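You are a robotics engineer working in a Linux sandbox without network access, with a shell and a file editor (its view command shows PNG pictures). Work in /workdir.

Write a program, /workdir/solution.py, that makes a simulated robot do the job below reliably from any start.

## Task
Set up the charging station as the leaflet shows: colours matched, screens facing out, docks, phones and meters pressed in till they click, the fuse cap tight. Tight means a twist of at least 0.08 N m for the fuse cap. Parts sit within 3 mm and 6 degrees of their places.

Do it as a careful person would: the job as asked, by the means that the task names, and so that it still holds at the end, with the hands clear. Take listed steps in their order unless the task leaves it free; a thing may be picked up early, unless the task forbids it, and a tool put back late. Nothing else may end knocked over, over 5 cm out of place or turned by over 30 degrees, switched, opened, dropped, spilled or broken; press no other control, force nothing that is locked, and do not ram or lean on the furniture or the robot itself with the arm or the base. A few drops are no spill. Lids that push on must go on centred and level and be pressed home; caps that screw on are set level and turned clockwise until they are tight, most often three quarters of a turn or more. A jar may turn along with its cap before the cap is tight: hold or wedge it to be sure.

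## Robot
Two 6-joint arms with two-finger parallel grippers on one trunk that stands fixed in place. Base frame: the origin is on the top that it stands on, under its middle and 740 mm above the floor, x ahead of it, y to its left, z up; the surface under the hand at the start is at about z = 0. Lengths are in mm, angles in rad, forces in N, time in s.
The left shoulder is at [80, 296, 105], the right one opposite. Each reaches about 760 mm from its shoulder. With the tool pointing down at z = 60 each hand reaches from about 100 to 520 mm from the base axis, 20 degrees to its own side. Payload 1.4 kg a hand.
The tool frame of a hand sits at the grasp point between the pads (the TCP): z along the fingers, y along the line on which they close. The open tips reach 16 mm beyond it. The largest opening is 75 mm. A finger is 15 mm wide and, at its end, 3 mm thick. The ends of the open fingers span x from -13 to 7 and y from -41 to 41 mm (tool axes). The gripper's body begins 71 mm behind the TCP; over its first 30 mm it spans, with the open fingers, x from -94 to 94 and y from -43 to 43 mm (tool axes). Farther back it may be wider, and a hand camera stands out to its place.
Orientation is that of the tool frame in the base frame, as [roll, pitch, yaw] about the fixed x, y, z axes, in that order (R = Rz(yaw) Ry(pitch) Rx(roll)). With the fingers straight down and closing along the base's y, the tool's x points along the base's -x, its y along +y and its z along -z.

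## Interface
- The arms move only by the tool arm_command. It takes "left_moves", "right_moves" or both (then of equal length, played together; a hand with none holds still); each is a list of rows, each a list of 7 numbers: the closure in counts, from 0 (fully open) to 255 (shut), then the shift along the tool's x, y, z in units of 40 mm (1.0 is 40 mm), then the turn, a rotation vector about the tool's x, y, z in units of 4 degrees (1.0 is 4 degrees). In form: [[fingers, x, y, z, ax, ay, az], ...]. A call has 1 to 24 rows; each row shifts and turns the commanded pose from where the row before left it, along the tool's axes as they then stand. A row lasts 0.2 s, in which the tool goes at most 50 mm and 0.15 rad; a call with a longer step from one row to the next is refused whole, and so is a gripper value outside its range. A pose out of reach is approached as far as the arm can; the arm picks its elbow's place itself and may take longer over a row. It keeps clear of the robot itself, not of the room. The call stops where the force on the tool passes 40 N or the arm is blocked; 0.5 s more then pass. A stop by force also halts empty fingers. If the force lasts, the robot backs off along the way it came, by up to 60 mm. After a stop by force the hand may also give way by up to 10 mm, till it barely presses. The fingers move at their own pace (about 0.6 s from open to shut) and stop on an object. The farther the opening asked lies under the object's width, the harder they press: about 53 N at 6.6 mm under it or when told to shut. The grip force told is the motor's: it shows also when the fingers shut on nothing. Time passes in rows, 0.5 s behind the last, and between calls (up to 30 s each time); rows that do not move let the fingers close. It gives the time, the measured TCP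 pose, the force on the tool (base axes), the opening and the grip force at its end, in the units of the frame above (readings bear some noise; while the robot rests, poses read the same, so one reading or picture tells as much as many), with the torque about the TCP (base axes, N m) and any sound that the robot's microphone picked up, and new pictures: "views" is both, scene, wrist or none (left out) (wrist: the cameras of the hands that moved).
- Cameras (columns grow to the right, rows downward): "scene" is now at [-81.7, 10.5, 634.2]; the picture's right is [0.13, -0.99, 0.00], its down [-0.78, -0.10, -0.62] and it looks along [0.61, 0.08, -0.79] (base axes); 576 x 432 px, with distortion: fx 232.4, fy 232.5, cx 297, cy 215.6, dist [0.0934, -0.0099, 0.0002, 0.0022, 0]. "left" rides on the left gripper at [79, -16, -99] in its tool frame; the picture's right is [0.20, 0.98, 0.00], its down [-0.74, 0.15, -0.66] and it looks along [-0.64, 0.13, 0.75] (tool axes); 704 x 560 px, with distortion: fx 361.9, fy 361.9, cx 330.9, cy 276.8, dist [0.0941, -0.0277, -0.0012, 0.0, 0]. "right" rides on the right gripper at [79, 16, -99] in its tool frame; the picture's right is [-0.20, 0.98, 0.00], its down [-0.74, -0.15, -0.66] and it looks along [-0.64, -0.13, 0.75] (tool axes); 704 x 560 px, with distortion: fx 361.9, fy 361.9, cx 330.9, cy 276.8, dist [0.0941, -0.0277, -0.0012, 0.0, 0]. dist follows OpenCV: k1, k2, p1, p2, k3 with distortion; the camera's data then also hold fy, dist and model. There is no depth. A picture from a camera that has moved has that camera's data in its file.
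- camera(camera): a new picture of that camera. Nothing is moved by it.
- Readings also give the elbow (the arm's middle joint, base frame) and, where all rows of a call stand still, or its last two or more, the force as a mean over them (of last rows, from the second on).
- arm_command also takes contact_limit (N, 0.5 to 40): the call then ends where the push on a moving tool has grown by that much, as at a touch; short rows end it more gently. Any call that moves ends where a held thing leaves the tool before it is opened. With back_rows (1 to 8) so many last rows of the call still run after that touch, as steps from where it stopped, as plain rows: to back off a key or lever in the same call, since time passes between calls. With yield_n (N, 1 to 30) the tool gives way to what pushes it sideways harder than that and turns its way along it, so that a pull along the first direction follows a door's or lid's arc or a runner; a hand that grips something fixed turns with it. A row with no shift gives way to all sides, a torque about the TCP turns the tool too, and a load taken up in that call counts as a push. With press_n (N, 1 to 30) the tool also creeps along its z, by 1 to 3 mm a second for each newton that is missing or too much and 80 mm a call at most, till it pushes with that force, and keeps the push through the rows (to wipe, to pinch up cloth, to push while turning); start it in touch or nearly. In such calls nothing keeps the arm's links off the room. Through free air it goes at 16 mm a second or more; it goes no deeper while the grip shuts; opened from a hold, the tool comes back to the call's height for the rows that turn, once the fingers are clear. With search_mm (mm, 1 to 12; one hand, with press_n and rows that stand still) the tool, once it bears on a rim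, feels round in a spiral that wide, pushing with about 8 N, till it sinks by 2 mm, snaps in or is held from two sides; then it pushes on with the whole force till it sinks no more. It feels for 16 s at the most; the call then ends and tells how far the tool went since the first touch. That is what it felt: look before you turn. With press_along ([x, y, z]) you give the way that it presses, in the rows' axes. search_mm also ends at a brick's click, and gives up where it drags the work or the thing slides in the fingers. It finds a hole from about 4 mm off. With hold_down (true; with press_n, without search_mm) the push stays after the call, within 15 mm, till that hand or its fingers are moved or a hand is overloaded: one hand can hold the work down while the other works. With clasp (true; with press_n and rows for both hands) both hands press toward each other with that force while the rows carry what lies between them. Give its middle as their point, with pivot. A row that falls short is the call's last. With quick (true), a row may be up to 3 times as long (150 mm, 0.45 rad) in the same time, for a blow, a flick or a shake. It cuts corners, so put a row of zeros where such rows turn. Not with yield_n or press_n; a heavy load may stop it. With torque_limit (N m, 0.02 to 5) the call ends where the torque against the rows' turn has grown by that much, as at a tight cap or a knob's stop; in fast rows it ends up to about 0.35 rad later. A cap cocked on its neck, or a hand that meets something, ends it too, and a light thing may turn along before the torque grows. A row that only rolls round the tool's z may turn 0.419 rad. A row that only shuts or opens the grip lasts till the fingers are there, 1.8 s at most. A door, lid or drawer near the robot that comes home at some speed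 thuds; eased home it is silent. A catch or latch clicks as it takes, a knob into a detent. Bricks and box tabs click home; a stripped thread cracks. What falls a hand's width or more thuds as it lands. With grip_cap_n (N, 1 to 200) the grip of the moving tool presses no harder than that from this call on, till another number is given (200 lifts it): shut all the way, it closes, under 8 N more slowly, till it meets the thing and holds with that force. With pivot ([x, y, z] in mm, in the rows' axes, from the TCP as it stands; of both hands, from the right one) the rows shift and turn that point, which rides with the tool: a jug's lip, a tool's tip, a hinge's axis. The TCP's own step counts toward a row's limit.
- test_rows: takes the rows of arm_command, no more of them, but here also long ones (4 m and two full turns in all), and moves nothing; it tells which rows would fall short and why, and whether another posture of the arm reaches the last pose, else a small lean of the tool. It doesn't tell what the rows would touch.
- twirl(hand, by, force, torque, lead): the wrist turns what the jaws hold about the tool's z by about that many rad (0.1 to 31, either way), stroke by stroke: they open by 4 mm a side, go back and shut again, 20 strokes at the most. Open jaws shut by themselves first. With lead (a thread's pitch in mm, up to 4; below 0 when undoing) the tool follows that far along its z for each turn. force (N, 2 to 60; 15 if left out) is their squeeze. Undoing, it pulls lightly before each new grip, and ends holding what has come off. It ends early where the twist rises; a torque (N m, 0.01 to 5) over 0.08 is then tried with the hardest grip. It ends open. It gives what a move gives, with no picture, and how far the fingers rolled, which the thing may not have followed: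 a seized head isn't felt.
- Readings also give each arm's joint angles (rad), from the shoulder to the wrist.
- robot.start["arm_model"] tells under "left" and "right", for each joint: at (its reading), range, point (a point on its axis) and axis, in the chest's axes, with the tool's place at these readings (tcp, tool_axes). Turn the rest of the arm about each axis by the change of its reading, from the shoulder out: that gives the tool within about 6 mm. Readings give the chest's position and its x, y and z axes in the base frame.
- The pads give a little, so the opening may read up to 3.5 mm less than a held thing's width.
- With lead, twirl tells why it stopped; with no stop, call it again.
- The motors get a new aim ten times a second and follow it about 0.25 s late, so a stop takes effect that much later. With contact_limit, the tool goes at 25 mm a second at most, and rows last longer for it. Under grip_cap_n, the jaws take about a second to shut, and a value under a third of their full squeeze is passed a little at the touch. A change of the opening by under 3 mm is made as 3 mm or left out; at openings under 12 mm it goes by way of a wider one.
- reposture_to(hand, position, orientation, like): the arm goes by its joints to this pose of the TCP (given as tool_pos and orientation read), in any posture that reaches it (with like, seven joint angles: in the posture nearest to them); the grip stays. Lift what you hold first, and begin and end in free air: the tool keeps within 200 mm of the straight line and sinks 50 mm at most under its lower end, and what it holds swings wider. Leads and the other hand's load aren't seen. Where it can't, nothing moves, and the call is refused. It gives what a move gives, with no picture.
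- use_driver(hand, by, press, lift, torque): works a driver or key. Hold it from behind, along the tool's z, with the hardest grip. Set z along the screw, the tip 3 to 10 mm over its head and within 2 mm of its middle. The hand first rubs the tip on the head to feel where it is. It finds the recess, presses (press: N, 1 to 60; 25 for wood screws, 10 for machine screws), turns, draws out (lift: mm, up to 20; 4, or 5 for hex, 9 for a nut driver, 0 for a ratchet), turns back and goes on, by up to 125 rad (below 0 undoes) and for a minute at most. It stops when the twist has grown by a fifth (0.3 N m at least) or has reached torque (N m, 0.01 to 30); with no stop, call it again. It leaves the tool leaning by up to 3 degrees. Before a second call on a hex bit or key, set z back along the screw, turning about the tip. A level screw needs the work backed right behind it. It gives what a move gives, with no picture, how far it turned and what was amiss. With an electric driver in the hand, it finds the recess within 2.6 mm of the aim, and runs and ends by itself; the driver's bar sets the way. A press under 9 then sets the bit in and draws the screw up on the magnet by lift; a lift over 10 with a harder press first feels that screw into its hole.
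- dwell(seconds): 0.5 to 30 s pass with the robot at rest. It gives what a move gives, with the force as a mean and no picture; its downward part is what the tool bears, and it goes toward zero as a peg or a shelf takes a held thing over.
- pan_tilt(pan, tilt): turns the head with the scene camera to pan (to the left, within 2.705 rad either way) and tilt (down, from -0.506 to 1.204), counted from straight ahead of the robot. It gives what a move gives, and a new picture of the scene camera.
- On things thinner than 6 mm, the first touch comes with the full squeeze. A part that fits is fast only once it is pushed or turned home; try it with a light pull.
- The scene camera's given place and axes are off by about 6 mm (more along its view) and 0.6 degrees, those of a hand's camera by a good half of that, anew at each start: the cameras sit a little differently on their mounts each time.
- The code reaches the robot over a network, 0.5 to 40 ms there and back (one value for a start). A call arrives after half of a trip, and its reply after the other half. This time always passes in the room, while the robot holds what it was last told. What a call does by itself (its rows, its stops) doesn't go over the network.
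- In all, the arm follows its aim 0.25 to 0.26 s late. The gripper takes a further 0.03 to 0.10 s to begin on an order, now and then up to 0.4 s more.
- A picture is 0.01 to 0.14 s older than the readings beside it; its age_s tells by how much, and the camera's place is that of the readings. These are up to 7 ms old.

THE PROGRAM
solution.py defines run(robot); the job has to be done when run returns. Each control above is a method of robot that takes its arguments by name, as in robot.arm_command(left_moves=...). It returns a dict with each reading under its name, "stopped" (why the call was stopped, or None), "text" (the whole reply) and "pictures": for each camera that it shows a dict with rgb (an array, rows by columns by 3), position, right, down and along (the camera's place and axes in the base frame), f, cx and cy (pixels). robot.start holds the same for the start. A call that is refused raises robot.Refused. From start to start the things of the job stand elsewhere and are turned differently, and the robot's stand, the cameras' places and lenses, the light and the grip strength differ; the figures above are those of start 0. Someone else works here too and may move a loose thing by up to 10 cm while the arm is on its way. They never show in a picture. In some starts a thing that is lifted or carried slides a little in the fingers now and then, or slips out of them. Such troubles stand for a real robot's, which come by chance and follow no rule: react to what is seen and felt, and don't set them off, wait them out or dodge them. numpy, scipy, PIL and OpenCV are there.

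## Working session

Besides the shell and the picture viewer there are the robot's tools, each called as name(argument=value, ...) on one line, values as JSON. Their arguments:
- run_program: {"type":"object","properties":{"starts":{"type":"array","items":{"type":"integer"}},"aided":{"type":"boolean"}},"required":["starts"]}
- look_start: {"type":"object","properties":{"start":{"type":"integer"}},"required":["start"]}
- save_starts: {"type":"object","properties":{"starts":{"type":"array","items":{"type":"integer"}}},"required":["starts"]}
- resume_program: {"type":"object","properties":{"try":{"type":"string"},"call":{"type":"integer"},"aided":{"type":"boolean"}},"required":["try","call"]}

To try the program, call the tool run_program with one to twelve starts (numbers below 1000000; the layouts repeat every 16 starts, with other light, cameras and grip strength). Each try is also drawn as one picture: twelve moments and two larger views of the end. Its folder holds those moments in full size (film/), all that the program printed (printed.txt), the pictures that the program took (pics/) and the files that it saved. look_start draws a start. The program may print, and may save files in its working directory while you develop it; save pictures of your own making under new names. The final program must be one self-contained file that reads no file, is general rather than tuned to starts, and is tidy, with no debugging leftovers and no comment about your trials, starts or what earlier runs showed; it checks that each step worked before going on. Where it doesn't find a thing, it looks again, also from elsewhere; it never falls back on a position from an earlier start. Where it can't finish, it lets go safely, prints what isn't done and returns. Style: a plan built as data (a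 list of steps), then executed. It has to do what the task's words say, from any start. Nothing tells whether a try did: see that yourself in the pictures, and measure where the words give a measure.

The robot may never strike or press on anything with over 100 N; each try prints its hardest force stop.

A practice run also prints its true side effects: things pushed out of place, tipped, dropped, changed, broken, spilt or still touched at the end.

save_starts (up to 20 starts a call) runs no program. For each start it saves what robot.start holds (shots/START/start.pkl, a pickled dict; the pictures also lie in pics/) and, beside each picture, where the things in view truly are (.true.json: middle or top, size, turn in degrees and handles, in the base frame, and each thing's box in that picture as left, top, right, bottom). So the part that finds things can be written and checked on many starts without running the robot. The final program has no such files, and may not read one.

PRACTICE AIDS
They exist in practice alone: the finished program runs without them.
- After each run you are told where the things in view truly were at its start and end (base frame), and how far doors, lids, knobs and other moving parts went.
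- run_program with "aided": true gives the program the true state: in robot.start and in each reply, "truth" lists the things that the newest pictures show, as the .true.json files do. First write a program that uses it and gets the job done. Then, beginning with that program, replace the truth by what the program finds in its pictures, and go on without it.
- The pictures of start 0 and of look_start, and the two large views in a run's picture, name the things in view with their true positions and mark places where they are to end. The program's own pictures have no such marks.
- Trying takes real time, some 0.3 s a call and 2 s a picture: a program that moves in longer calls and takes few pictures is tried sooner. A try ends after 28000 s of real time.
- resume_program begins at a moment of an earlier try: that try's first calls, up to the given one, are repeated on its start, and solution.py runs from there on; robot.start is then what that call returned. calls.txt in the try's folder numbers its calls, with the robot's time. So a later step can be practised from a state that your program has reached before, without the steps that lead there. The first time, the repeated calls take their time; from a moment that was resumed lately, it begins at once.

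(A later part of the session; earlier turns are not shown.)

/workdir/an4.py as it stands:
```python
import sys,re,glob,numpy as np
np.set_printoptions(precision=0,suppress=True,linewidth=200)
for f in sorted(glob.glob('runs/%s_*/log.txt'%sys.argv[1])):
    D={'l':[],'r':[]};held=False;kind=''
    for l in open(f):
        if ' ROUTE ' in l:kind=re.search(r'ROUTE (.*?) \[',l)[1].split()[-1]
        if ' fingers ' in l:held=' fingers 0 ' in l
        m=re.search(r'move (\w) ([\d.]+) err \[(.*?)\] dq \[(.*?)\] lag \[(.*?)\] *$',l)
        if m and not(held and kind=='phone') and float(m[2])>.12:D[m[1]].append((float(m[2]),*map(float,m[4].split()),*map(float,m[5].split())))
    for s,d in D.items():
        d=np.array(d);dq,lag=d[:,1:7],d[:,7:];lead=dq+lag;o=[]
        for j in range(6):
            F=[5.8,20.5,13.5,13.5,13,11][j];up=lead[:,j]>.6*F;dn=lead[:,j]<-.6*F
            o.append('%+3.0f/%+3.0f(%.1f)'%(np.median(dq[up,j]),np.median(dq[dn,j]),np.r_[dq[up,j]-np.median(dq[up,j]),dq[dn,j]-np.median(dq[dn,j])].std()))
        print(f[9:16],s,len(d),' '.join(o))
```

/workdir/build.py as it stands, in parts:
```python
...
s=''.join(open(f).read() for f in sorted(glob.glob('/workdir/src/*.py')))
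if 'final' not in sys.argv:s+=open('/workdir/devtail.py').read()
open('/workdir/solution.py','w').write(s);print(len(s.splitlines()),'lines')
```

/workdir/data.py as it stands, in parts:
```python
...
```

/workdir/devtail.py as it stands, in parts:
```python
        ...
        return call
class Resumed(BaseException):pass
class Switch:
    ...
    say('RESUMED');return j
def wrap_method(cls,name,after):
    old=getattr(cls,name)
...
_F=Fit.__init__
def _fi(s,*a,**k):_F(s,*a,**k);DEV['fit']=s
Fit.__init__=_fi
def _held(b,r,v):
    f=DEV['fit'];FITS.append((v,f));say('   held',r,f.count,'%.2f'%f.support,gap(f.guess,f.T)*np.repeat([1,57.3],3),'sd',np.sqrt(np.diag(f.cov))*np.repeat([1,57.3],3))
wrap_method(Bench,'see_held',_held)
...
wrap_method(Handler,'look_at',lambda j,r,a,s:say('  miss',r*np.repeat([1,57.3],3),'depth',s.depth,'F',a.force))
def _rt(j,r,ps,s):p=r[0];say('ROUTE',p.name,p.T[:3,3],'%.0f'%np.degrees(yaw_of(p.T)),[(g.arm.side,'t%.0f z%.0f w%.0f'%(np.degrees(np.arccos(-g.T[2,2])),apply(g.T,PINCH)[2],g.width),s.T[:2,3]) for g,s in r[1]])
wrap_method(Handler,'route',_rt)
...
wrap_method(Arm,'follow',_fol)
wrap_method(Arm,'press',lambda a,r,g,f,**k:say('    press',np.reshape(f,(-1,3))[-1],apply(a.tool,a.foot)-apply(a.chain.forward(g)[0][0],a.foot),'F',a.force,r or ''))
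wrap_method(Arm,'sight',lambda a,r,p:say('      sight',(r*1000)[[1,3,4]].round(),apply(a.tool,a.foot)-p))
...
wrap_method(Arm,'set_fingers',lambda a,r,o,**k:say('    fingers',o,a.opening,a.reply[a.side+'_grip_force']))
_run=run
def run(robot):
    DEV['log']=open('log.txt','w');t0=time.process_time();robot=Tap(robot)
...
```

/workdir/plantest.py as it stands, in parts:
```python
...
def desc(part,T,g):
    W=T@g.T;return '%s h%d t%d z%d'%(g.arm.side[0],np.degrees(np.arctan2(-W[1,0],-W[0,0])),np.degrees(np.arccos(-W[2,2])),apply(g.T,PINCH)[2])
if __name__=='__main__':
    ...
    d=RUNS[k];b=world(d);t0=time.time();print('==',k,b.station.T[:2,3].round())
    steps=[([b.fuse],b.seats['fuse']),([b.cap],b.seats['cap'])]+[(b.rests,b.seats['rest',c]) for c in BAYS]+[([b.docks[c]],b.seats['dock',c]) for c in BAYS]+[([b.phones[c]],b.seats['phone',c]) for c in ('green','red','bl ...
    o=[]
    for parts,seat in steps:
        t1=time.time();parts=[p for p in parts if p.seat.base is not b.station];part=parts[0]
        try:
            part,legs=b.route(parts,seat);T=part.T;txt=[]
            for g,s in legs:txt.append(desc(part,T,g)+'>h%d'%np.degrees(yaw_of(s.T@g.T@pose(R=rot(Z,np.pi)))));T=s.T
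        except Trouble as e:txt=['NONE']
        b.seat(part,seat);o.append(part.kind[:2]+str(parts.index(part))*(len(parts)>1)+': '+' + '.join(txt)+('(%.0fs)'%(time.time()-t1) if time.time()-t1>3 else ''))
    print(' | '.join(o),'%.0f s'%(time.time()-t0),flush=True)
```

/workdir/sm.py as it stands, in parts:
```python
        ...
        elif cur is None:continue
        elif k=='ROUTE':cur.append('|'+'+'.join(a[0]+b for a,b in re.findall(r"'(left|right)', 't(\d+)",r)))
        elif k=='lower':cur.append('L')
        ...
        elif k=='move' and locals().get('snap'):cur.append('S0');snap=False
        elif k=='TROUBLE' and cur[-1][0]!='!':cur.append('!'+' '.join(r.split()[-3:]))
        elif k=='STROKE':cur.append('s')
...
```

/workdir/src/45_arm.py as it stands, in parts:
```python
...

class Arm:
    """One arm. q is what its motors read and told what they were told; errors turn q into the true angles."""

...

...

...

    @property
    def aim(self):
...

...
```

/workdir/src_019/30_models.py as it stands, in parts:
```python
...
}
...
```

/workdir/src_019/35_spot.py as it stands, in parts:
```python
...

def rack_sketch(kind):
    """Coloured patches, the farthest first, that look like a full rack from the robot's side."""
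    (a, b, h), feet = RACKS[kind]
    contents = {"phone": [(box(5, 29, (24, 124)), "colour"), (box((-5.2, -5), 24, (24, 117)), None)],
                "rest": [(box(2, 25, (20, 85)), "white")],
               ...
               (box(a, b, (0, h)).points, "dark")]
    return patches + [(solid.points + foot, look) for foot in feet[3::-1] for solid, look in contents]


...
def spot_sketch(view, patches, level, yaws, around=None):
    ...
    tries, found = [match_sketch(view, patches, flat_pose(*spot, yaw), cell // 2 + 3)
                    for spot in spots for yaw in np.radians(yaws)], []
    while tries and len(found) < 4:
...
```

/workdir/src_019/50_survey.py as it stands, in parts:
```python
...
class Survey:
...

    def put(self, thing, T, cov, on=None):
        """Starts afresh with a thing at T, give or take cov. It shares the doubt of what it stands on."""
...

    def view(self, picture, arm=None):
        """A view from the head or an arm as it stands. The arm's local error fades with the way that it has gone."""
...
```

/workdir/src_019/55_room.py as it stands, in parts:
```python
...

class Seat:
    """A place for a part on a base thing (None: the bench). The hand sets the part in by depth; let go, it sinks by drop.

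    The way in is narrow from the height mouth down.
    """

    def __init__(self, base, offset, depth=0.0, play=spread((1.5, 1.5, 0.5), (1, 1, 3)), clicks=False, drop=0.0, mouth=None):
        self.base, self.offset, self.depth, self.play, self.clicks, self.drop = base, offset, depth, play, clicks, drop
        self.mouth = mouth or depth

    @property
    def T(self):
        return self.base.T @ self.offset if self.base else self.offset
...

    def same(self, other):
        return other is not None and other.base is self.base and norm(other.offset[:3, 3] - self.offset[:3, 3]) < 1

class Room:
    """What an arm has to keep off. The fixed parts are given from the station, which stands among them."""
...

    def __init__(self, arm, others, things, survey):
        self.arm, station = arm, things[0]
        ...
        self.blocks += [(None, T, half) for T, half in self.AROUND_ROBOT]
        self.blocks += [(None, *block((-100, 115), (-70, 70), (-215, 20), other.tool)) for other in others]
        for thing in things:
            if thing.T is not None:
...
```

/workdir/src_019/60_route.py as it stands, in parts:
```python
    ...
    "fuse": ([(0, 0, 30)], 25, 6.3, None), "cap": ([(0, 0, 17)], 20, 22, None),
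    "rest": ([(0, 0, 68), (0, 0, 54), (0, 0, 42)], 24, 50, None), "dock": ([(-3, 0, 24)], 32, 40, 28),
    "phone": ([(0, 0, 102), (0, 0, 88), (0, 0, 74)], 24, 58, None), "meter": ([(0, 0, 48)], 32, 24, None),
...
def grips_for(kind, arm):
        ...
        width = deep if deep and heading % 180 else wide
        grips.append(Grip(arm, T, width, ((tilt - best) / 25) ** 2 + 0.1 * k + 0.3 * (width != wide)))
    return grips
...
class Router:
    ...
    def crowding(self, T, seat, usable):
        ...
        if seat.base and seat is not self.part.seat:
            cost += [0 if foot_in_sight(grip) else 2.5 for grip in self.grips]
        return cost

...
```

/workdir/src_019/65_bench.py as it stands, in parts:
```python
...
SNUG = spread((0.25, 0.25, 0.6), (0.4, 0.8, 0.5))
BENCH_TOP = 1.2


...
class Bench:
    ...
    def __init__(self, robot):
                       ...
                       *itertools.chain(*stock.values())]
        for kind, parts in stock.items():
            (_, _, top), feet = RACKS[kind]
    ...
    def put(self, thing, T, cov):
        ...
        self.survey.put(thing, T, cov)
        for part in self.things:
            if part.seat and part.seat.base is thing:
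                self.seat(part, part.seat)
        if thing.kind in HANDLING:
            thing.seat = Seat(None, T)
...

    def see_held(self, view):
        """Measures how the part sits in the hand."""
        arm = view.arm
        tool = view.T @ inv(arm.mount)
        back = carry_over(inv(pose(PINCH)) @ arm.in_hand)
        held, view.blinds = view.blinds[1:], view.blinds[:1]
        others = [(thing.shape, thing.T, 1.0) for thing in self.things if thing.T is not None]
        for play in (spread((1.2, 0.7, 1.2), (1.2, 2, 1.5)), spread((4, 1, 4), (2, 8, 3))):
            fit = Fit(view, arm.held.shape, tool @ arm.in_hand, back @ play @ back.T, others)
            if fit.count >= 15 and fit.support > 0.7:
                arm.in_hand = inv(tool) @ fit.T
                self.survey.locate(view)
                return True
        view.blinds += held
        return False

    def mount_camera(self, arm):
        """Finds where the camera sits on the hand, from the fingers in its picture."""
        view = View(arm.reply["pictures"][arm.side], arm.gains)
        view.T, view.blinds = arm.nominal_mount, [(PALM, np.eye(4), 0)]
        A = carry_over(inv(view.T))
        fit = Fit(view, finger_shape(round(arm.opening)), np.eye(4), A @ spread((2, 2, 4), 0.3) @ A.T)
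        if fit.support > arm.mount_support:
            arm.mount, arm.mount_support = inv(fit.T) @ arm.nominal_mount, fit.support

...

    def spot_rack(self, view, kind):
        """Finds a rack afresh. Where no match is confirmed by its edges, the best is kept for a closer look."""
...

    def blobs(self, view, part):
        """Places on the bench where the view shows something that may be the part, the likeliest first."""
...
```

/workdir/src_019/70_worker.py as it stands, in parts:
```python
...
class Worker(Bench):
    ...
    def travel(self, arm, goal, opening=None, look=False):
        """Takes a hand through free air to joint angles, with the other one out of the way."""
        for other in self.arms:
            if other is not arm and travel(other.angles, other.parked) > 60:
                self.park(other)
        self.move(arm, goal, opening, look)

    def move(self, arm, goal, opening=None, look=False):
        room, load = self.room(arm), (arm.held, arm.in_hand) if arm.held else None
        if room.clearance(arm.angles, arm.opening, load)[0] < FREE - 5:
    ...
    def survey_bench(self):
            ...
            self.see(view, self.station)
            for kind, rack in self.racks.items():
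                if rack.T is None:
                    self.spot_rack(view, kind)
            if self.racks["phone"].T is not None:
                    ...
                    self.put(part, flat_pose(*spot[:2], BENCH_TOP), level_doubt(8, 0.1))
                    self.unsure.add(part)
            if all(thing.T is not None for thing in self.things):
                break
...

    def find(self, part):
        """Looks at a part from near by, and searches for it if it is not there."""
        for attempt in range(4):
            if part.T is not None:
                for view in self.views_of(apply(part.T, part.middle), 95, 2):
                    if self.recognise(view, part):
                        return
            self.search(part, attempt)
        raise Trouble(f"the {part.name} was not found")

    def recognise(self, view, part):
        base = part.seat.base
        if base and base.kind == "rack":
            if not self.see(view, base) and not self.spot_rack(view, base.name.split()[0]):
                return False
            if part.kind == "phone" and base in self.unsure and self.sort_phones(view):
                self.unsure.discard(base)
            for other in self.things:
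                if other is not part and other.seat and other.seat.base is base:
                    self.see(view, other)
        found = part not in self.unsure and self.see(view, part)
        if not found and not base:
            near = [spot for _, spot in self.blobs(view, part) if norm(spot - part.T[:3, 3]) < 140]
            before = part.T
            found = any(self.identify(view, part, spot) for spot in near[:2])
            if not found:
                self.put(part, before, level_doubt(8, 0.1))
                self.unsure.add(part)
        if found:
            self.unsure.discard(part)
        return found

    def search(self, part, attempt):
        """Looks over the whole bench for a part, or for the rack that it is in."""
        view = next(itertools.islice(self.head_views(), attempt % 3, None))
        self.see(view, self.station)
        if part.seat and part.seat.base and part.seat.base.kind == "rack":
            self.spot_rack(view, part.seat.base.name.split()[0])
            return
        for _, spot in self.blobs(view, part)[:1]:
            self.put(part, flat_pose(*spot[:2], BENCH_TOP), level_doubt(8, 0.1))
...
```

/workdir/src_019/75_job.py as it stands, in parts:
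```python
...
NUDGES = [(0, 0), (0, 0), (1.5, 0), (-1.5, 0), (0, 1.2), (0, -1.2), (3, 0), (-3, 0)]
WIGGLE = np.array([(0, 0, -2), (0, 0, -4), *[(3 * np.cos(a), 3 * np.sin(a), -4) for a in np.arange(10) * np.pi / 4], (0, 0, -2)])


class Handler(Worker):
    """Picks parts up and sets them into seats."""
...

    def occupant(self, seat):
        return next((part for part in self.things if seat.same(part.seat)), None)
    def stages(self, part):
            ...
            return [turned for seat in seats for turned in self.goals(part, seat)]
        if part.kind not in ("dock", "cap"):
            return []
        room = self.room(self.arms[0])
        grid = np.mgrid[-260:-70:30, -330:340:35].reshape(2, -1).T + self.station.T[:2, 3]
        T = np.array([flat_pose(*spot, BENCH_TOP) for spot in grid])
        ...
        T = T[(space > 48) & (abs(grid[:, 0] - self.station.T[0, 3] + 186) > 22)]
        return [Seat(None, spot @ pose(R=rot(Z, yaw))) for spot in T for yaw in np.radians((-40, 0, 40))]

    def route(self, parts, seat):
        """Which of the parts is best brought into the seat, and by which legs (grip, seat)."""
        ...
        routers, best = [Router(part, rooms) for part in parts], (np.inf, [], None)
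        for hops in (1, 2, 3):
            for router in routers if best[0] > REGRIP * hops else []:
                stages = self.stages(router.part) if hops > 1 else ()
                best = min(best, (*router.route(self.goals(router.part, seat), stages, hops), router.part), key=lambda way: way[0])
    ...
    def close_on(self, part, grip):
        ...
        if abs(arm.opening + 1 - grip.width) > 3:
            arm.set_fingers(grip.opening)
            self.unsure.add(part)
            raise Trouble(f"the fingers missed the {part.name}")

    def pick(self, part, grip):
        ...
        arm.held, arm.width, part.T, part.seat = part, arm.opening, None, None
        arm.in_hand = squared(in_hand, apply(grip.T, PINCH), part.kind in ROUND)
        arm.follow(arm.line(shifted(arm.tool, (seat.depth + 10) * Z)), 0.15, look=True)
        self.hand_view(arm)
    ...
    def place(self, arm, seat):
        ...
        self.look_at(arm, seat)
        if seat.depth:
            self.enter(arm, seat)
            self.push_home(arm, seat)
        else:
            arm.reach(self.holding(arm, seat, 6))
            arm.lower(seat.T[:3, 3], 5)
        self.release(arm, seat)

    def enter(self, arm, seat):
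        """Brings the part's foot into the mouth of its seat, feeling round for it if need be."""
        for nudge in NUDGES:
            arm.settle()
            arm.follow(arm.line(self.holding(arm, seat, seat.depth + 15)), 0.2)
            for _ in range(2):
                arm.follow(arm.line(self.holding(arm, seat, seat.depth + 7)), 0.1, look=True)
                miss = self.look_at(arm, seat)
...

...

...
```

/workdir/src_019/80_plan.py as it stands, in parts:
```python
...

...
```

```bash
cd /workdir && cat > ed.py <<'E'
class Ed:
    def __init__(s,p):s.p='/workdir/src/'+p;s.s=open(s.p).read()
    def rep(s,a,b,n=1):
        assert s.s.count(a)>=1,a
        s.s=s.s.replace(a,b) if n==0 else s.s.replace(a,b,n)
    def cut(s,a,b,new):
        i=s.s.index(a);j=s.s.index(b,i) if b else len(s.s);s.s=s.s[:i]+new+s.s[j:]
    def __enter__(s):return s
    def __exit__(s,e,*a):
        if not e:open(s.p,'w').write(s.s)
E
python - <<'E'
from ed import Ed
with Ed('35_spot.py') as e:
    e.rep('''def rack_sketch(kind):
    """Coloured patches, the farthest first, that look like a full rack from the robot's side."""
    (a, b, h), feet = RACKS[kind]
''','''def rack_sketch(kind, feet):
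    """Coloured patches, the farthest first, that look like a rack with things at these feet from the robot's side."""
    a, b, h = RACKS[kind][0]
''')
    e.rep("for foot in feet[3::-1] for solid","for foot in sorted(feet, key=lambda p: -p[0]) for solid")
with Ed('50_survey.py') as e:
    e.rep('''    def view(self, picture, arm=None):''','''    def save(self):
        return self.cov.copy(), [thing.T for thing in self.things]

    def restore(self, saved):
        """Takes back what has been put since saving."""
        self.cov = saved[0].copy()
        for thing, T in zip(self.things, saved[1]):
            thing.T = T

    def view(self, picture, arm=None):''')
with Ed('55_room.py') as e:
    e.cut('class Seat:','    @property','''class Seat:
    """A place for a part on a base thing (None: the bench). The hand sets the part in by depth; let go, it sinks by drop.

    The way in is narrow from the height mouth down. A part is to end in its home.
    """

    def __init__(self, base, offset, depth=0.0, play=spread((1.5, 1.5, 0.5), (1, 1, 3)), home=False, clicks=False,
                 drop=0.0, mouth=None):
        self.base, self.offset, self.depth, self.play = base, offset, depth, play
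        self.home, self.clicks, self.drop, self.mouth = home, clicks, drop, mouth or depth

''')
    e.cut('    def same(self','class Room','''    def loosely(self):
        """The same place for a part that is not pressed home."""
        short = 2.0 * self.clicks
        return self.but(offset=shifted(self.offset, short * Z), depth=self.depth - short, mouth=self.mouth - short,
                        home=False, clicks=False)

    def same(self, other):
        return other is not None and other.base is self.base and norm(other.offset[:2, 3] - self.offset[:2, 3]) < 1


''')
    e.rep('''    def __init__(self, arm, others, things, survey):''','''    def __init__(self, arm, other_hand, things, survey):''')
    e.rep('''        self.blocks += [(None, *block((-100, 115), (-70, 70), (-215, 20), other.tool)) for other in others]
''','''        self.blocks.append((None, *block((-100, 115), (-70, 70), (-215, 20), other_hand)))
''')
with Ed('60_route.py') as e:
    e.rep('"dock": ([(-3, 0, 24)]','"dock": ([(-3, 0, 25)]')
with Ed('65_bench.py') as e:
    e.cut('        for kind, parts in stock.items():','    def put(self','''        self.slots = {}
        for kind, parts in stock.items():
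            (_, _, top), feet = RACKS[kind]
            for part, foot in zip(parts, feet):
                part.seat = Seat(self.racks[kind], pose(foot), top - foot[2], SLOT_PLAY[part.kind])
                self.slots.setdefault(part.kind, []).append(part.seat)
        self.seats = {
            "fuse": Seat(self.station, pose((*HOLDER, -4)), 13.5, spread(0.3, (1.5, 1.5, 0.1)), home=True, drop=8.4),
            "cap": Seat(self.station, pose((*HOLDER, 6.5)), 13.5, spread((0.3, 0.3, 2), (1, 1, 0.1)), home=True, mouth=3.5)}
        for bay, y in BAYS.items():
            for kind, depth in (("rest", 20), ("dock", 8.5), ("meter", 10)):
                self.seats[kind, bay] = Seat(self.station, pose((HOLES[kind][0], y, -depth)), depth, SNUG,
                                             home=True, clicks=kind != "rest")
            self.seats["phone", bay] = Seat(self.docks[bay], pose((10, 0, 20.1)), 6.4, SNUG, home=True, clicks=True)
        self.survey, self.unsure = Survey(self.arms, self.things), {self.racks["phone"]}

    def other(self, arm):
        return self.arms[arm is self.arms[0]]

    def room(self, arm, other_parked=True):
        other = self.other(arm)
        return Room(arm, other.chain.forward(other.parked if other_parked else other.angles)[0][0], self.things, self.survey)

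    def parts_in(self, base):
        return [part for part in self.things if part.seat and part.seat.base is base]

    def occupant(self, seat):
        return next((part for part in self.things if seat.same(part.seat)), None)

''')
    e.rep('''        for part in self.things:
            if part.seat and part.seat.base is thing:
                self.seat(part, part.seat)
''','''        for part in self.parts_in(thing):
            self.seat(part, part.seat)
''')
    e.cut('    def see_held','    def mount_camera','''    def see_held(self, view):
        """Measures how the part sits in the hand. What was known of that is kept, unless the part has plainly slid."""
        arm = view.arm
        tool, back = view.T @ inv(arm.mount), carry_over(inv(pose(PINCH)) @ arm.in_hand)
        snug, loose, creep = (back @ play @ back.T for play in (GRIP_PLAY, GRIP_SLIDE, GRIP_CREEP))
        arm.hold_doubt = snug if arm.hold_doubt is None else arm.hold_doubt + creep
        held, view.blinds = view.blinds[1:], view.blinds[:1]
        others = [(thing.shape, thing.T, 1.0) for thing in self.things if thing.T is not None]
        fit = Fit(view, arm.held.shape, tool @ arm.in_hand, snug, others)
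        if fit.support < 0.8:
            wide = Fit(view, arm.held.shape, tool @ arm.in_hand, loose, others)
            fit = wide if wide.support > max(fit.support + 0.08, 0.7) else fit
        if fit.count < 15 or fit.support < 0.64:
            view.blinds += held
            return False
        soften = np.linalg.inv(np.eye(6) + fit.info @ arm.held.roughness)
        pull = soften @ (fit.info + fit.prior) @ gap(fit.guess, fit.T)
        steady, slid = (np.linalg.inv(soften @ fit.info + prior) for prior in (np.linalg.inv(arm.hold_doubt), fit.prior))
        arm.hold_doubt = slid if pull @ (slid - steady) @ pull > 14 else steady
        arm.in_hand = arm.in_hand @ step(arm.hold_doubt @ pull)
        self.survey.locate(view)
        return True

''')
    e.rep('BENCH_TOP = 1.2\n','''GRIP_PLAY, GRIP_SLIDE = spread((1.2, 0.7, 1.2), (1.2, 2, 1.5)), spread((4, 1, 4), (2, 8, 3))
GRIP_CREEP = spread((0.3, 0.15, 0.3), (0.2, 0.5, 0.25))
BENCH_TOP = 1.2
''')
    e.cut('    def spot_rack','    def blobs','''    def spot_rack(self, view, rack):
        """Finds a rack afresh. A match from the head that its edges do not confirm is kept for a closer look."""
        kind, saved = rack.name.split()[0], self.survey.save()
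        feet = [part.seat.offset[:3, 3] for part in self.parts_in(rack) if part.kind == kind]
        matches = spot_sketch(view, rack_sketch(kind, feet), MAT, range(-40, 41, 10), None if rack.T is None else rack.T[:3, 3])
        for T in matches:
            self.put(rack, T, level_doubt(12, 4))
            if self.see(view, rack):
                return True
        self.survey.restore(saved)
        if matches and not view.arm:
            self.put(rack, matches[0], level_doubt(12, 4))
        return False

''')
with Ed('70_worker.py') as e:
    e.rep('''        for other in self.arms:
            if other is not arm and travel(other.angles, other.parked) > 60:
                self.park(other)
        self.move''','''        other = self.other(arm)
        if travel(other.angles, other.parked) > 60:
            self.park(other)
        self.move''')
    e.rep("room, load = self.room(arm), (arm","room, load = self.room(arm, other_parked=False), (arm")
    e.rep('''            for kind, rack in self.racks.items():
                if rack.T is None:
                    self.spot_rack(view, kind)''','''            for rack in self.racks.values():
                if rack.T is None:
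                    self.spot_rack(view, rack)''')
    e.cut('    def find(self',None,'''    def find(self, part):
        """Looks at a part from near by, and searches for it if it is not there."""
        for attempt in range(4):
            if attempt or part.T is None:
                self.search(part, attempt)
            if part.T is not None:
                for view in self.views_of(apply(part.T, part.middle), 95, 2):
                    if self.recognise(view, part):
                        return
        raise Missing(part)

    def recognise(self, view, part):
        """Whether a view shows a part, where it is believed to be or not far from there."""
        base = part.seat.base
        if base and base.kind == "rack":
            return self.see_in_rack(view, part) or self.spot_rack(view, base) and self.see_in_rack(view, part)
        if part not in self.unsure and self.see(view, part):
            return True
        saved = self.survey.save()
        if base:
            self.survey.put(part, part.T, spread(3, 3), base)
            found = self.see(view, part)
        else:
            near = [spot for _, spot in self.blobs(view, part) if norm(spot - part.T[:3, 3]) < 140]
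            found = any(self.identify(view, part, spot) for spot in near[:2])
        if found:
            self.unsure.discard(part)
        else:
            self.survey.restore(saved)
        return found

    def see_in_rack(self, view, part):
        rack = part.seat.base
        if self.see(view, rack) and rack in self.unsure and self.sort_phones(view):
            self.unsure.discard(rack)
        for other in self.parts_in(rack):
            if other is not part:
                self.see(view, other)
        return self.see(view, part)

    def search(self, part, attempt):
        """Looks over the whole bench for a part, or for the rack that it is in."""
        view = next(itertools.islice(self.head_views(), max(attempt - 1, 0), None))
        self.see(view, self.station)
        if part.seat and part.seat.base:
            if part.seat.base.kind == "rack":
                self.spot_rack(view, part.seat.base)
        elif part.kind in ("dock", "cap"):
            for _, spot in self.blobs(view, part)[:1]:
                self.put(part, flat_pose(*spot[:2], BENCH_TOP), level_doubt(8, 0.1))
                self.unsure.add(part)
''')
with Ed('45_arm.py') as e:
    e.rep('''class Arm:''','''class Missing(Trouble):
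    """A part is nowhere to be seen."""

    def __init__(self, part):
        super().__init__(f"the {part.name} was not found")
        self.part = part


class Arm:''')
with Ed('75_job.py') as e:
    e.cut('WIGGLE = ','class Handler','''

def pushes(down):
    return np.outer(down, (0, 0, -1, 0))


def wiggle(down, aside, twist):
    """Pushes that bear down while they circle sideways and twist to and fro."""
    a = np.arange(10) * np.pi / 4
    circle = np.c_[aside * np.cos(a), aside * np.sin(a), -down + 0 * a, twist * np.sin(1.5 * a)]
    return np.r_[pushes([down / 2, down]), circle, pushes([down / 2])]


''')
    e.cut('    def occupant','        if part.kind not in ("dock"','''    def stages(self, part, hops):
        """Seats where a part can be set down for a change of grip."""
        if part.kind in ("rest", "meter"):
            seats = [self.seats[part.kind, bay].loosely() for bay in BAYS]
            return [turned for seat in seats if not self.occupant(seat) for turned in self.goals(part, seat)]
''')
    e.rep('''for yaw in np.radians((-40, 0, 40))]''','''for yaw in np.radians(yaws)]''')
    e.rep('''        room = self.room(self.arms[0])
        grid''','''        room, yaws = self.room(self.arms[0]), (-40, 0, 40, 90, -90, 135, -135, 180)[:3 if hops < 3 else None]
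        grid''')
    e.rep("def route(self, parts, seat):","def route(self, parts, seat, fewest=1):")
    e.rep("for hops in (1, 2, 3):","for hops in range(fewest, 4):")
    e.rep("self.stages(router.part) if","self.stages(router.part, hops) if")
    e.rep('''            self.unsure.add(part)
            raise Trouble(f"the {part.name} is not where it was")''','''            self.find(part)
            raise Trouble(f"the {part.name} was not where it had been")''')
    e.rep('''            arm.set_fingers(grip.opening)
            self.unsure.add(part)
''','''            arm.set_fingers(grip.opening)
''')
    e.rep('''        arm.in_hand = squared(in_hand, apply(grip.T, PINCH), part.kind in ROUND)
''','''        arm.in_hand, arm.hold_doubt, arm.clicked = squared(in_hand, apply(grip.T, PINCH), part.kind in ROUND), None, False
''')
    e.cut('        if seat.depth:\n            self.enter','def squared','''        if seat.depth:
            self.enter(arm, seat)
            self.push_home(arm, seat)
        else:
            arm.reach(self.holding(arm, seat, 6))
            arm.lower(seat.T[:3, 3], 4)
        self.release(arm, seat.loosely() if seat.clicks and not arm.clicked else seat)

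    def enter(self, arm, seat):
        """Brings the part's foot into the mouth of its seat, feeling round for it if need be."""
        inside = max(seat.mouth - 2.8, 1.8)
        for nudge in NUDGES:
            arm.settle()
            arm.follow(arm.line(self.holding(arm, seat, seat.depth + 15)), 0.2)
            for _ in range(3):
                arm.follow(arm.line(self.holding(arm, seat, seat.depth + 7)), 0.1, look=True)
                miss = self.look_at(arm, seat)
                if norm(miss[:2]) < 4 and norm(miss[3:]) < 0.03 and miss[2] > seat.depth + 2:
                    break
            rim = apply(seat.T, seat.mouth * Z) + (*nudge, 0)
            arm.steer(rim)
            arm.lower(rim, 5, look=True)
            for feel in (wiggle(4, 3, 0.12), wiggle(8, 2.5, 0.3), None):
                miss = self.look_at(arm, seat)
                if norm(miss[:2]) < 2.5 and miss[2] < inside:
                    return
                if feel is None or norm(miss[:2]) > 3.5 or miss[2] > seat.mouth - 0.8 and feel[1, 2] < -4:
                    break
                arm.press(arm.angles, feel, look=True)
        raise Trouble(f"the {arm.held.name} did not go into its seat")

    def push_home(self, arm, seat):
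        """Pushes the part down as far as it goes: harder and harder until it clicks, if it is to click."""
        arm.follow(arm.line(self.holding(arm, seat, 0)), 0.1)
        home = arm.solve(self.holding(arm, seat, 0))[0][0]
        if seat.drop:
            return
        for force in range(6, 39, 4) if seat.clicks else (4, 8, 12) if seat.home else (3, 5):
            arm.press(home, pushes([force - 2, force]))
            if arm.clicked or (not seat.clicks and gap(seat.T, arm.tool @ arm.in_hand)[2] < 0.5):
                break
        arm.press(home, pushes(np.linspace(force, 2, 2 + force // 5)[1:]), look=True)
        self.look_at(arm, seat)

    def release(self, arm, seat):
        """Lets go of the part, draws the hand back and sees whether the part stands as it should."""
        arm.settle()
        part, arm.held = arm.held, None
        opening = min(arm.opening + 12, WIDEST)
        arm.set_fingers(opening)
        self.seat(part, seat)
        way = self.room(arm).way_out(arm.tool, opening, least=-30) or [shifted(arm.tool, 30 * Z)]
        arm.follow(arm.line(way[-1]), 0.25, look=True)
        if not self.see(self.hand_view(arm), part) and part.kind != "cap":
            any(self.recognise(view, part) for view in self.views_of(apply(part.T, part.middle), 95, 2))
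        if seat.home and not self.sits(part):
            part.seat = seat.loosely()

    def sits(self, part):
        """Whether a part lies well within what is allowed round its seat."""
        miss = gap(shifted(part.seat.T, -part.seat.drop * Z), part.T)
        return part.kind == "cap" or norm(miss[:3]) < 2.2 and norm(miss[3:]) < 0.08

    def set_down(self, arm, seats):
        """Sets the held part into the first of the seats that takes it."""
        for seat in seats:
            try:
                return self.place(arm, seat)
            except Trouble as trouble:
                if arm.held is None or arm.has_lost() or seat is seats[-1]:
                    raise
                print(f"{trouble}; trying again")

    def advance(self, parts, seat, fewest=1):
        """Carries one of the parts one leg of its way into a seat, and tells which."""
        for part in parts:
            if part.T is None or part in self.unsure or self.survey.sway(part, self.station) > 3.5:
                self.find(part)
        part, legs = self.route(parts, seat, fewest)
        (grip, goal), origin = legs[0], part.seat
        self.pick(part, grip)
        self.set_down(grip.arm, [goal, origin])
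        return part

    def install(self, parts, seat):
        """Brings one of the parts into its home, by way of other places if need be."""
        if seat.base in self.docks.values() and not at_home(seat.base):
            raise Trouble(f"the {seat.base.name} is not in its place")
        name, parts = parts[0].name, [part for part in parts if not at_home(part) and part not in self.missing]
        for _ in range(5 * bool(parts)):
            parts = [self.advance(parts, seat)]
            if at_home(parts[0]):
                return
        raise Trouble(f"no {name} got into its seat")


def at_home(part):
    return part.seat is not None and part.seat.home


''')
with Ed('65_bench.py') as e:
    e.rep('self.survey, self.unsure = Survey(self.arms, self.things), {self.racks["phone"]}','self.survey, self.unsure, self.missing = Survey(self.arms, self.things), {self.racks["phone"]}, set()')
with Ed('80_plan.py') as e:
    e.rep("        say('STROKE',turned,held,arm.reply[arm.side+'_moment'],arm.force,arm.opening,arm.tool[2,3]-start[2,3])\n","")
    e.rep('''        arm, tilt, headings = self.sweep()
''','''        if not at_home(self.cap):
            raise Trouble("the fuse cap is not on the holder")
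        arm, tilt, headings = self.sweep()
''')
    e.cut('    def recover',None,'''    def fetch(self, bay):
        """Brings a dock forward if it lies behind the station, where the back rests would bar the way to it."""
        dock = self.docks[bay]
        if dock.T is not None:
            x, y, _ = apply(inv(self.station.T), dock.T[:3, 3])
            if x > 60 and -230 < y < 200:
                self.advance([dock], self.seats["dock", bay], fewest=2)

    def recover(self):
        """Opens a hand that has lost its part or cannot put it anywhere."""
        for arm in self.arms:
            if arm.held:
                part, place, arm.held = arm.held, arm.tool @ arm.in_hand, None
                arm.set_fingers(min(arm.width + 12, WIDEST))
                self.lost(part, place)

    def lost(self, part, place):
        if part.kind not in ("dock", "cap"):
            self.missing.add(part)

    def plan(self):
        """The steps in the leaflet's order, as (what, action, arguments)."""
        def far_first(kind):
            rack = self.racks[kind]
            return sorted(BAYS, key=lambda bay: 0 if rack.T is None else -norm(self.seats[kind, bay].T[:3, 3] - rack.T[:3, 3]))

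        front_first = sorted(BAYS, key=lambda bay: self.phones[bay].seat.offset[0, 3])
        steps = [(f"aiming the {arm.side} hand", self.calibrate, (arm,)) for arm in self.arms]
        steps += [("the fuse", self.install, ([self.fuse], self.seats["fuse"])),
                  ("the fuse cap", self.install, ([self.cap], self.seats["cap"])),
                  ("tightening the fuse cap", self.tighten, ())]
        steps += [(f"fetching the {bay} dock", self.fetch, (bay,)) for bay in BAYS]
        steps += [(f"the {bay} bay's back rest", self.install, (self.rests, self.seats["rest", bay])) for bay in far_first("rest")]
        steps += [(f"the {bay} dock", self.install, ([self.docks[bay]], self.seats["dock", bay])) for bay in BAYS]
        steps += [(f"the {bay} phone", self.install, ([self.phones[bay]], self.seats["phone", bay])) for bay in front_first]
        steps += [(f"the {bay} bay's meter", self.install, (self.meters, self.seats["meter", bay])) for bay in far_first("meter")]
        return steps + [(f"clearing the {arm.side} hand", self.park, (arm,)) for arm in self.arms]

    def attempt(self, what, action, arguments):
        """Takes a step, and takes it again where something went wrong. Says whether it was done."""
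        for _ in range(4):
            try:
                action(*arguments)
                return True
            except Trouble as trouble:
                print(f"{what}: {trouble}")
                if isinstance(trouble, Missing):
                    self.missing.add(trouble.part)
                self.recover()
        return False


def run(robot):
    job = Job(robot)
    job.survey_bench()
    undone = [step[0] for step in job.plan() if not job.attempt(*step)]
    print("not done: " + ", ".join(undone) if undone else "done")
''')
s=open('devtail.py').read()
a=s.index('class Resumed');b=s.index('def wrap_method')
s=s[:a]+'''exec(open('/workdir/snap.py').read())
def snapshot(j):
    if DEV['img']:os.makedirs('snap',exist_ok=True);snap_dump(j,'snap/%d.pkl'%DEV['n'])
def resume(d,n,live):
    j=snap_load('/workdir/runs/%s/snap/%d.pkl'%(d,n),globals(),live);say('RESUMED')
    for a in j.arms:a.read(a.reply)
    return j
_print=print
def print(*a,**k):
    if 'file' in k:return _print(*a,**k)
    say('TROUBLE',*a)
    if a not in DEV.setdefault('said',[]):DEV['said'].append(a);_print(*a,**k)
def before(cls,name,fn):
    old=getattr(cls,name)
    def new(self,*a,**k):fn(self,*a,**k);return old(self,*a,**k)
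    setattr(cls,name,new)
before(Job,'attempt',lambda j,what,*a:(say('STEP',what),snapshot(j)))
before(Job,'recover',lambda j:snapshot(j))
before(Handler,'route',lambda j,*a:snapshot(j))
before(Handler,'place',lambda j,*a:snapshot(j))
def _lost(j,part,place):
    say('LOST',part.name,place[:3,3]);_print('LOST',part.name,place[:3,3].round(),'#%d'%DEV['n'])
    j.robot.dwell(seconds=1);j.robot.camera(camera='scene')
before(Job,'lost',_lost)
'''+s[b:]
s=s.replace("def _rt(j,r,ps,s):","def _rt(j,r,ps,s,*a):").replace("_run=run\n","wrap_method(Job,'stroke',lambda j,r,a,*x:say('STROKE',r,a.reply[a.side+'_moment']))\n_run=run\n")
s=s.replace("say('    press',np.reshape(f,(-1,3))[-1],","say('    wiggle' if len(f)>11 else '    press',-f[:,2].min(),")
s=s.replace("def _held(b,r,v):\n    f=DEV['fit']","def _held(b,r,v):\n    f=DEV['fits'][-1] if DEV['fits'][-1].shape is not DEV['fits'][-2].shape or DEV['fits'][-1].view is not DEV['fits'][-2].view or DEV['fits'][-1].support>max(.7,DEV['fits'][-2].support+.08) else DEV['fits'][-2]").replace("DEV['fit']=s","DEV['fits']=DEV.get('fits',[])[-1:]+[s]").replace(",'sd',np.sqrt(np.diag(f.cov))*np.repeat([1,57.3],3))",")")
open('devtail.py','w').write(s)
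open('sm.py','w').write('''import sys,re,glob
for d in [x for a in sys.argv[1:] for x in sorted(glob.glob('runs/'+a+('' if 'start' in a else '_*')),key=lambda x:(len(x),x))]:
    L=open(d+'/log.txt').read().splitlines();out=[];cur=None;snap=False;t=0
    for l in L:
        m=re.match(r'\\s*([\\d.]+) #(\\d+) +(\\S+)(.*)',l)
        if not m:continue
        t,n,k,r=float(m[1]),int(m[2]),m[3],m[4]
        if k=='STEP':
            w=r.replace('the ','').replace(" bay's",'').replace('back ','').split();cur=['%s%d'%(''.join(x[:2] for x in w),n)];out.append(cur)
        elif cur is None:continue
        elif k=='ROUTE':cur.append('|'+'+'.join(a[0]+b for a,b in re.findall(r"'(left|right)', 't(\\d+)",r)))
        elif k=='lower':cur.append('L')
        elif k=='wiggle':cur.append('w' if float(r.split()[0])<5 else 'W')
        elif k=='TEXT':
            if 'snap' in r:snap=True
            elif 'blocked' in r:cur.append('b')
            elif 'torque grew' not in r:cur.append('<'+re.sub(r'.*hand.: ','',r)[:30]+'>')
        elif k=='TROUBLE' and 'done' not in r:cur.append('!%d '%n+' '.join(r.split()[-4:])+'!')
        elif k=='STROKE':cur.append('s')
        elif k=='held' and 'False' in r and cur[-1]!='h':cur.append('h')
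        if snap and k!='TEXT':cur.append('S'+('%.0f'%float(r.split()[0]) if k=='press' else '0'));snap=False
    print(d[9:],'%.0fs'%t,' '.join(c[0]+':'+''.join(c[1:]).lstrip('|').replace('sssss','5s') for c in out if len(c)>1))
''')
E
python build.py && python - <<'E'
import re
s=open('/workdir/plantest.py').read()
s=s.replace("[(b.rests,b.seats['rest',c]) for c in BAYS]","[(b.rests,b.seats['rest',c]) for c in ff('rest')]").replace("[(b.meters,b.seats['meter',c]) for c in BAYS]","[(b.meters,b.seats['meter',c]) for c in ff('meter')]").replace("    steps=[","    ff=lambda k:sorted(BAYS,key=lambda c:-norm(b.seats[k,c].T[:3,3]-b.racks[k].T[:3,3]))\n    steps=[")
s=s.replace("        t1=time.time();","""        if parts is b.rests and not b.occupant(b.seats['rest',ff('rest')[0]]):
            for c,dk in b.docks.items():
                x,y,_=apply(inv(b.station.T),dk.T[:3,3])
                if x>60 and -230<y<200:
                    _,legs=b.route([dk],b.seats['dock',c],2);o.append('fetch '+desc(dk,dk.T,legs[0][0]));b.seat(dk,legs[0][1])
        t1=time.time();""")
s=s.replace("txt.append(desc(part,T,g)+'>h%d'%np.degrees(yaw_of(s.T@g.T@pose(R=rot(Z,np.pi)))))","txt.append(desc(part,T,g))").replace("'%s h%d t%d z%d'%(g.arm.side[0],np.degrees(np.arctan2(-W[1,0],-W[0,0])),np.degrees(np.arccos(-W[2,2])),apply(g.T,PINCH)[2])","'%s%.0f'%(g.arm.side[0],np.degrees(np.arccos(-W[2,2])))").replace("' + '.join","'+'.join").replace("' | '.join","' '.join").replace("+': '+","+':'+")
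open('/workdir/plantest.py','w').write(s)
E
(timeout 550 python plantest.py 0 1 2 3 4 5 6 7 > /tmp/p1 2>&1 & timeout 550 python plantest.py 8 9 10 11 12 13 14 > /tmp/p2 2>&1; wait); cat /tmp/p1 /tmp/p2 | cut -c1-300
```

```text
2115 lines
== 0 [409.  42.]
fu:r20 ca:r20 re0:r60 re0:r44 re0:r32 re:r28 do:r32+l36 do:l32+r36 do:l32 do:l32 ph:l32 ph:l28 ph:l48 ph:l32 me0:l32 me0:l32 me1:r32 me:r32 8 s
== 1 [409.  -8.]
fu:r20 ca:r16 re0:r48 re0:r36 re0:r28 re:r28 do:l32 do:l32 do:l32+r32 do:r28 ph:l40 ph:l28 ph:l56 ph:l32 me0:r40 me0:r32 me1:r32 me:r32 7 s
== 2 [358.  92.]
fu:r16 ca:r16 re0:r28+l28 re0:r44 re0:r32 re:r28 do:r28+l32 do:l32 do:r28 do:l36 ph:l28 ph:l24 ph:l32 ph:l32 me1:l24 me1:r40 me1:r32 me:NONE 8 s
== 3 [408.  92.]
fu:r20 ca:r20 fetch l28 re0:r28+l32 re0:r52 re0:r36 re:r28 do:r28+l28 do:l32+l32 do:l32 do:l32+r32 ph:l32 ph:l28 ph:l40 ph:l28 me0:l32 me0:l32 me1:r36 me:r32 11 s
== 4 [415. 141.]
fu:r20 ca:r20 re1:l52 re1:l60 re0:r36+l32 re:r36 do:l32 do:l40+l32 do:l28+l32 do:l36+r32 ph:l28 ph:l24 ph:l32 ph:l28 me0:l32 me0:l32 me0:l36 me:r32 11 s
== 5 [409.  43.]
fu:r20 ca:r20 re0:r32+l32 re0:r44 re0:r32 re:r28 do:l32+l32 do:r40 do:l32 do:r32 ph:l32 ph:l28 ph:l48 ph:l32 me0:l36 me0:l36 me0:r32 me:r32 7 s
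== 6 [408.  93.]
fu:r20 ca:r20 re0:r28+l32 re0:r52 re0:r36 re:r28 do:l32 do:r32+l32 do:l28+r36 do:l32+r28 ph:l32 ph:l28 ph:l40 ph:l28 me0:l32 me0:l32 me0:l32 me:r32 10 s
== 7 [408. 193.]
fu:l24 ca:l24 re0:r40+l28 re0:r40+l28 re0:r56 re:r40 do:l28 do:l28 do:l32+l32 do:l20+l28 ph:l28 ph:l28 ph:l32 ph:l32 me0:l32 me0:l32 me0:l32 me:l32 9 s
== 8 [358.  93.]
fu:r20 ca:r20 re0:r28+l28 re0:r44 re0:r32 re:r28 do:r32+l32 do:l32 do:l28+r32 do:l32+r28 ph:l28 ph:l24 ph:l32 ph:l28 me0:l32 me0:r40 me0:r32 me:r32 8 s
== 9 [407.  -7.]
fu:r20 ca:r16 re1:r48 re0:r36 re0:r28 re:r28 do:l24 do:r36 do:l40 do:l44 ph:l36 ph:l28 ph:l56 ph:l32 me0:r40 me0:r32 me1:r32 me:r28 6 s
== 10 [410.  -7.]
fu:r20 ca:r16 re0:r48 re0:r36 re0:r28 re:r32 do:l32 do:r28 do:r28+r32 do:l32+r32 ph:l36 ph:l28 ph:l56 ph:l32 me0:r40 me2:r32 me1:r32 me:r32 8 s
== 11 [409.  92.]
fu:r20 ca:r20 re0:r28+l32 re0:r52 re0:r36 re:r32 do:r36+l28 do:l32+l28 do:l28 do:l28 ph:l32 ph:l28 ph:l40 ph:l32 me0:l32 me0:l36 me0:r36 me:r32 8 s
== 12 [409.  94.]
Traceback (most recent call last):
  File "/workdir/plantest.py", line 27, in <module>
    _,legs=b.route([dk],b.seats['dock',c],2);o.append('fetch '+desc(dk,dk.T,legs[0][0]));b.seat(dk,legs[0][1])
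           ~~~~~~~^^^^^^^^^^^^^^^^^^^^^^^^^^
  File "/workdir/src/75_job.py", line 49, in route
    raise Trouble(f"no grip was found for the {parts[0].name}")
dev.Trouble: no grip was found for the red dock
```

```bash
cd /workdir && cat > rt3.py <<'E'
from plantest import *
import rt1
for k in (2,12,3,8):
    b=world(RUNS[k]);print(k,'station',b.station.T[:2,3].round(),'leaflet',b.leaflet.T[:3,3].round(),[(t.name,t.T[:2,3].round().tolist(),round(np.degrees(yaw_of(t.T)))) for t in [*b.racks.values(),*b.docks.values(),b.cap]])
b=world(RUNS[12]);p=b.docks['red'];rooms={a:b.room(a) for a in b.arms};r=Router(p,rooms);c=r.reach_costs(p.T,p.seat)
for g,cc in zip(r.grips,c):
    if np.isfinite(cc):
        room=rooms[g.arm];q=g.arm.solve(p.T@g.T)[0];res=[];allb=room.blocks
        for i,x in enumerate(allb):
            if x[0] is p:continue
            room.blocks=[x];res.append((room.clearance(q,g.opening)[0],x[0].name if x[0] else i))
        room.blocks=allb;W=p.T@g.T
        if round(np.degrees(np.arccos(-W[2,2])))%8==4:print('  ',g.arm.side,'h%.0f t%.0f w%d'%(np.degrees(np.arctan2(-W[1,0],-W[0,0])),np.degrees(np.arccos(-W[2,2])),g.width),'%.2f'%cc,['%s %.1f'%(n,v) for v,n in sorted(res,key=lambda x:x[0])[:2]])
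E
python rt3.py | cut -c1-330; ls runs | grep start12; ls shots/12/pics
```

```text
2 station [358.  92.] leaflet [503.  66.  -0.] [('phone rack', [457.0, 398.0], 12), ('rest rack', [405.0, -238.0], -15), ('meter rack', [189.0, -126.0], 13), ('red dock', [275.0, -136.0], -49), ('yellow dock', [317.0, 302.0], 15), ('green dock', [159.0, 158.0], 83), ('blue dock', [99.0, 143.0], -112), ('fuse cap', [213.0, -288.0
12 station [409.  94.] leaflet [552. 145.   1.] [('phone rack', [392.0, 370.0], 7), ('rest rack', [474.0, -244.0], -12), ('meter rack', [266.0, -72.0], 6), ('red dock', [509.0, -72.0], 14), ('yellow dock', [243.0, 264.0], -144), ('green dock', [113.0, -2.0], -135), ('blue dock', [199.0, 177.0], 140), ('fuse cap', [327.0, -25.0],
3 station [408.  92.] leaflet [549.  75.  -0.] [('phone rack', [347.0, 390.0], 17), ('rest rack', [441.0, -261.0], -1), ('meter rack', [298.0, -93.0], 9), ('red dock', [200.0, 158.0], -59), ('yellow dock', [212.0, 5.0], 179), ('green dock', [511.0, 110.0], 92), ('blue dock', [296.0, 140.0], 90), ('fuse cap', [182.0, -81.0], 0)]
8 station [358.  93.] leaflet [505.  90.   0.] [('phone rack', [415.0, 406.0], 27), ('rest rack', [420.0, -262.0], -4), ('meter rack', [250.0, -135.0], 21), ('red dock', [486.0, -163.0], -89), ('yellow dock', [245.0, 152.0], -93), ('green dock', [266.0, 298.0], -167), ('blue dock', [230.0, 367.0], -93), ('fuse cap', [421.0, -192
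   left h14 t44 w40 0.70 ['station -6.3', '0 12.2']
   left h14 t52 w40 0.26 ['station -7.4', '0 -0.2']
   left h14 t60 w40 0.13 ['0 -20.3', 'station -8.3']
   left h14 t68 w40 0.07 ['0 -40.0', 'station -10.9']
   left h-76 t36 w28 0.47 ['station -10.9', '0 12.2']
   left h-76 t44 w28 0.15 ['station -14.5', '0 12.2']
   left h-76 t52 w28 0.07 ['station -34.6', '5 -5.2']
   left h-76 t60 w28 0.04 ['station -31.8', '0 -20.2']
   left h-76 t68 w28 0.02 ['0 -39.9', 'station -27.5']
   right h14 t12 w40 0.67 ['station -1.6', '0 13.5']
   right h14 t20 w40 0.16 ['station -2.3', '0 12.8']
   right h14 t28 w40 0.06 ['station -2.9', '0 12.4']
   right h14 t36 w40 0.03 ['station -4.2', '0 12.2']
   right h14 t44 w40 0.01 ['station -14.3', '0 12.2']
   right h14 t52 w40 0.01 ['station -22.3', '0 -0.2']
   right h14 t60 w40 0.00 ['station -23.5', '0 -20.2']
   right h14 t68 w40 0.00 ['0 -39.9', 'station -24.1']
   right h104 t20 w28 0.67 ['station -9.8', 'back rest 10.3']
   right h104 t28 w28 0.47 ['station -9.8', 'back rest 2.6']
   right h104 t36 w28 0.37 ['station -9.1', 'back rest -0.3']
   right h104 t44 w28 0.31 ['station -9.3', 'rest rack -5.7']
   right h104 t52 w28 0.28 ['rest rack -22.9', 'station -9.3']
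   right h104 t60 w28 0.28 ['rest rack -21.7', '0 -20.3']
   right h104 t68 w28 0.37 ['0 -40.0', 'rest rack -10.0']
000_left.json
000_left.png
000_left.true.json
000_right.json
000_right.png
000_right.true.json
000_scene.json
000_scene.png
000_scene.true.json
```

```bash
cd /workdir && python - <<'E'
from ed import Ed
with Ed('60_route.py') as e:
    e.rep('"dock": ([(-3, 0, 25)], 32, 40, 28),','"dock": ([(-3, 0, 25), (5, 0, 24)], 32, 40, 28),')
    e.rep('''        grips.append(Grip(arm, T, width, ((tilt - best) / 25) ** 2 + 0.1 * k + 0.3 * (width != wide)))''','''        grips.append(Grip(arm, T, width, ((tilt - best) / 25) ** 2 + (0.8 if deep else 0.1) * k + 0.3 * (width != wide)))''')
    e.rep('''            cost += [0 if foot_in_sight(grip) else 2.5 for grip in self.grips]
''','''            cost += [(seat.base.kind == "rack") + (0 if foot_in_sight(grip) else 2.5) for grip in self.grips]
''')
with Ed('75_job.py') as e:
    e.cut('        if part.kind in ("rest", "meter"):','        room, yaws','''        if part.kind in self.slots:
            seats = self.slots[part.kind] + [self.seats[part.kind, bay].loosely() for bay in BAYS if part.kind in HOLES]
            return [turned for seat in seats if not self.occupant(seat) for turned in self.goals(part, seat)]
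''')
E
(timeout 550 python plantest.py 2 12 9 > /tmp/p1 2>&1 & timeout 550 python plantest.py 13 14 3 > /tmp/p2 2>&1; wait); cat /tmp/p1 /tmp/p2 | cut -c1-300; python build.py
```

```text
== 2 [358.  92.]
fu:r16 ca:r16 re0:r28+l28 re0:r44 re0:r32 re:r28 do:r28+l32 do:l32 do:r28 do:l36 ph:l28 ph:l24 ph:l32 ph:l32 me1:l24 me1:r40 me1:r32 me:l24+r32 8 s
== 12 [409.  94.]
fu:r20 ca:r20 fetch r20 re0:r28+l32 re0:r52 re0:r36 re:r32 do:l28 do:l24+l28 do:l40 do:r36 ph:l32 ph:l24 ph:l40 ph:l28 me0:l32 me0:l32 me0:l32 me:r32 8 s
== 9 [407.  -7.]
fu:r20 ca:r16 re1:r48 re0:r36 re0:r28 re:r28 do:l24 do:r36 do:l40 do:l44 ph:l36 ph:l28 ph:l56 ph:l32 me0:r40 me0:r32 me1:r32 me:r28 5 s
== 13 [411.  -7.]
fu:r20 ca:r16 re2:r48 re0:r36 re0:r28 re:r28 do:l32 do:l32+l32 do:r32 do:r28 ph:l40 ph:l28 ph:l56 ph:l32 me0:l36 me0:r36 me0:r32 me:r32 8 s
== 14 [409. 193.]
fu:l24 ca:l20 re0:r40+l28 re0:r40+l28 re0:r56 re:r40 do:l32 do:l28+l28 do:l28 do:l32 ph:l28 ph:l28 ph:l32 ph:l32 me0:l32 me0:l32 me0:l32 me:l32 7 s
== 3 [408.  92.]
fu:r20 ca:r20 fetch l28 re0:r28+l32 re0:r52 re0:r36 re:r28 do:r28+l28 do:l32+l32 do:l32 do:l32+r32 ph:l32 ph:l28 ph:l40 ph:l28 me0:l32 me0:l32 me1:r36 me:r32 12 s
2113 lines
```

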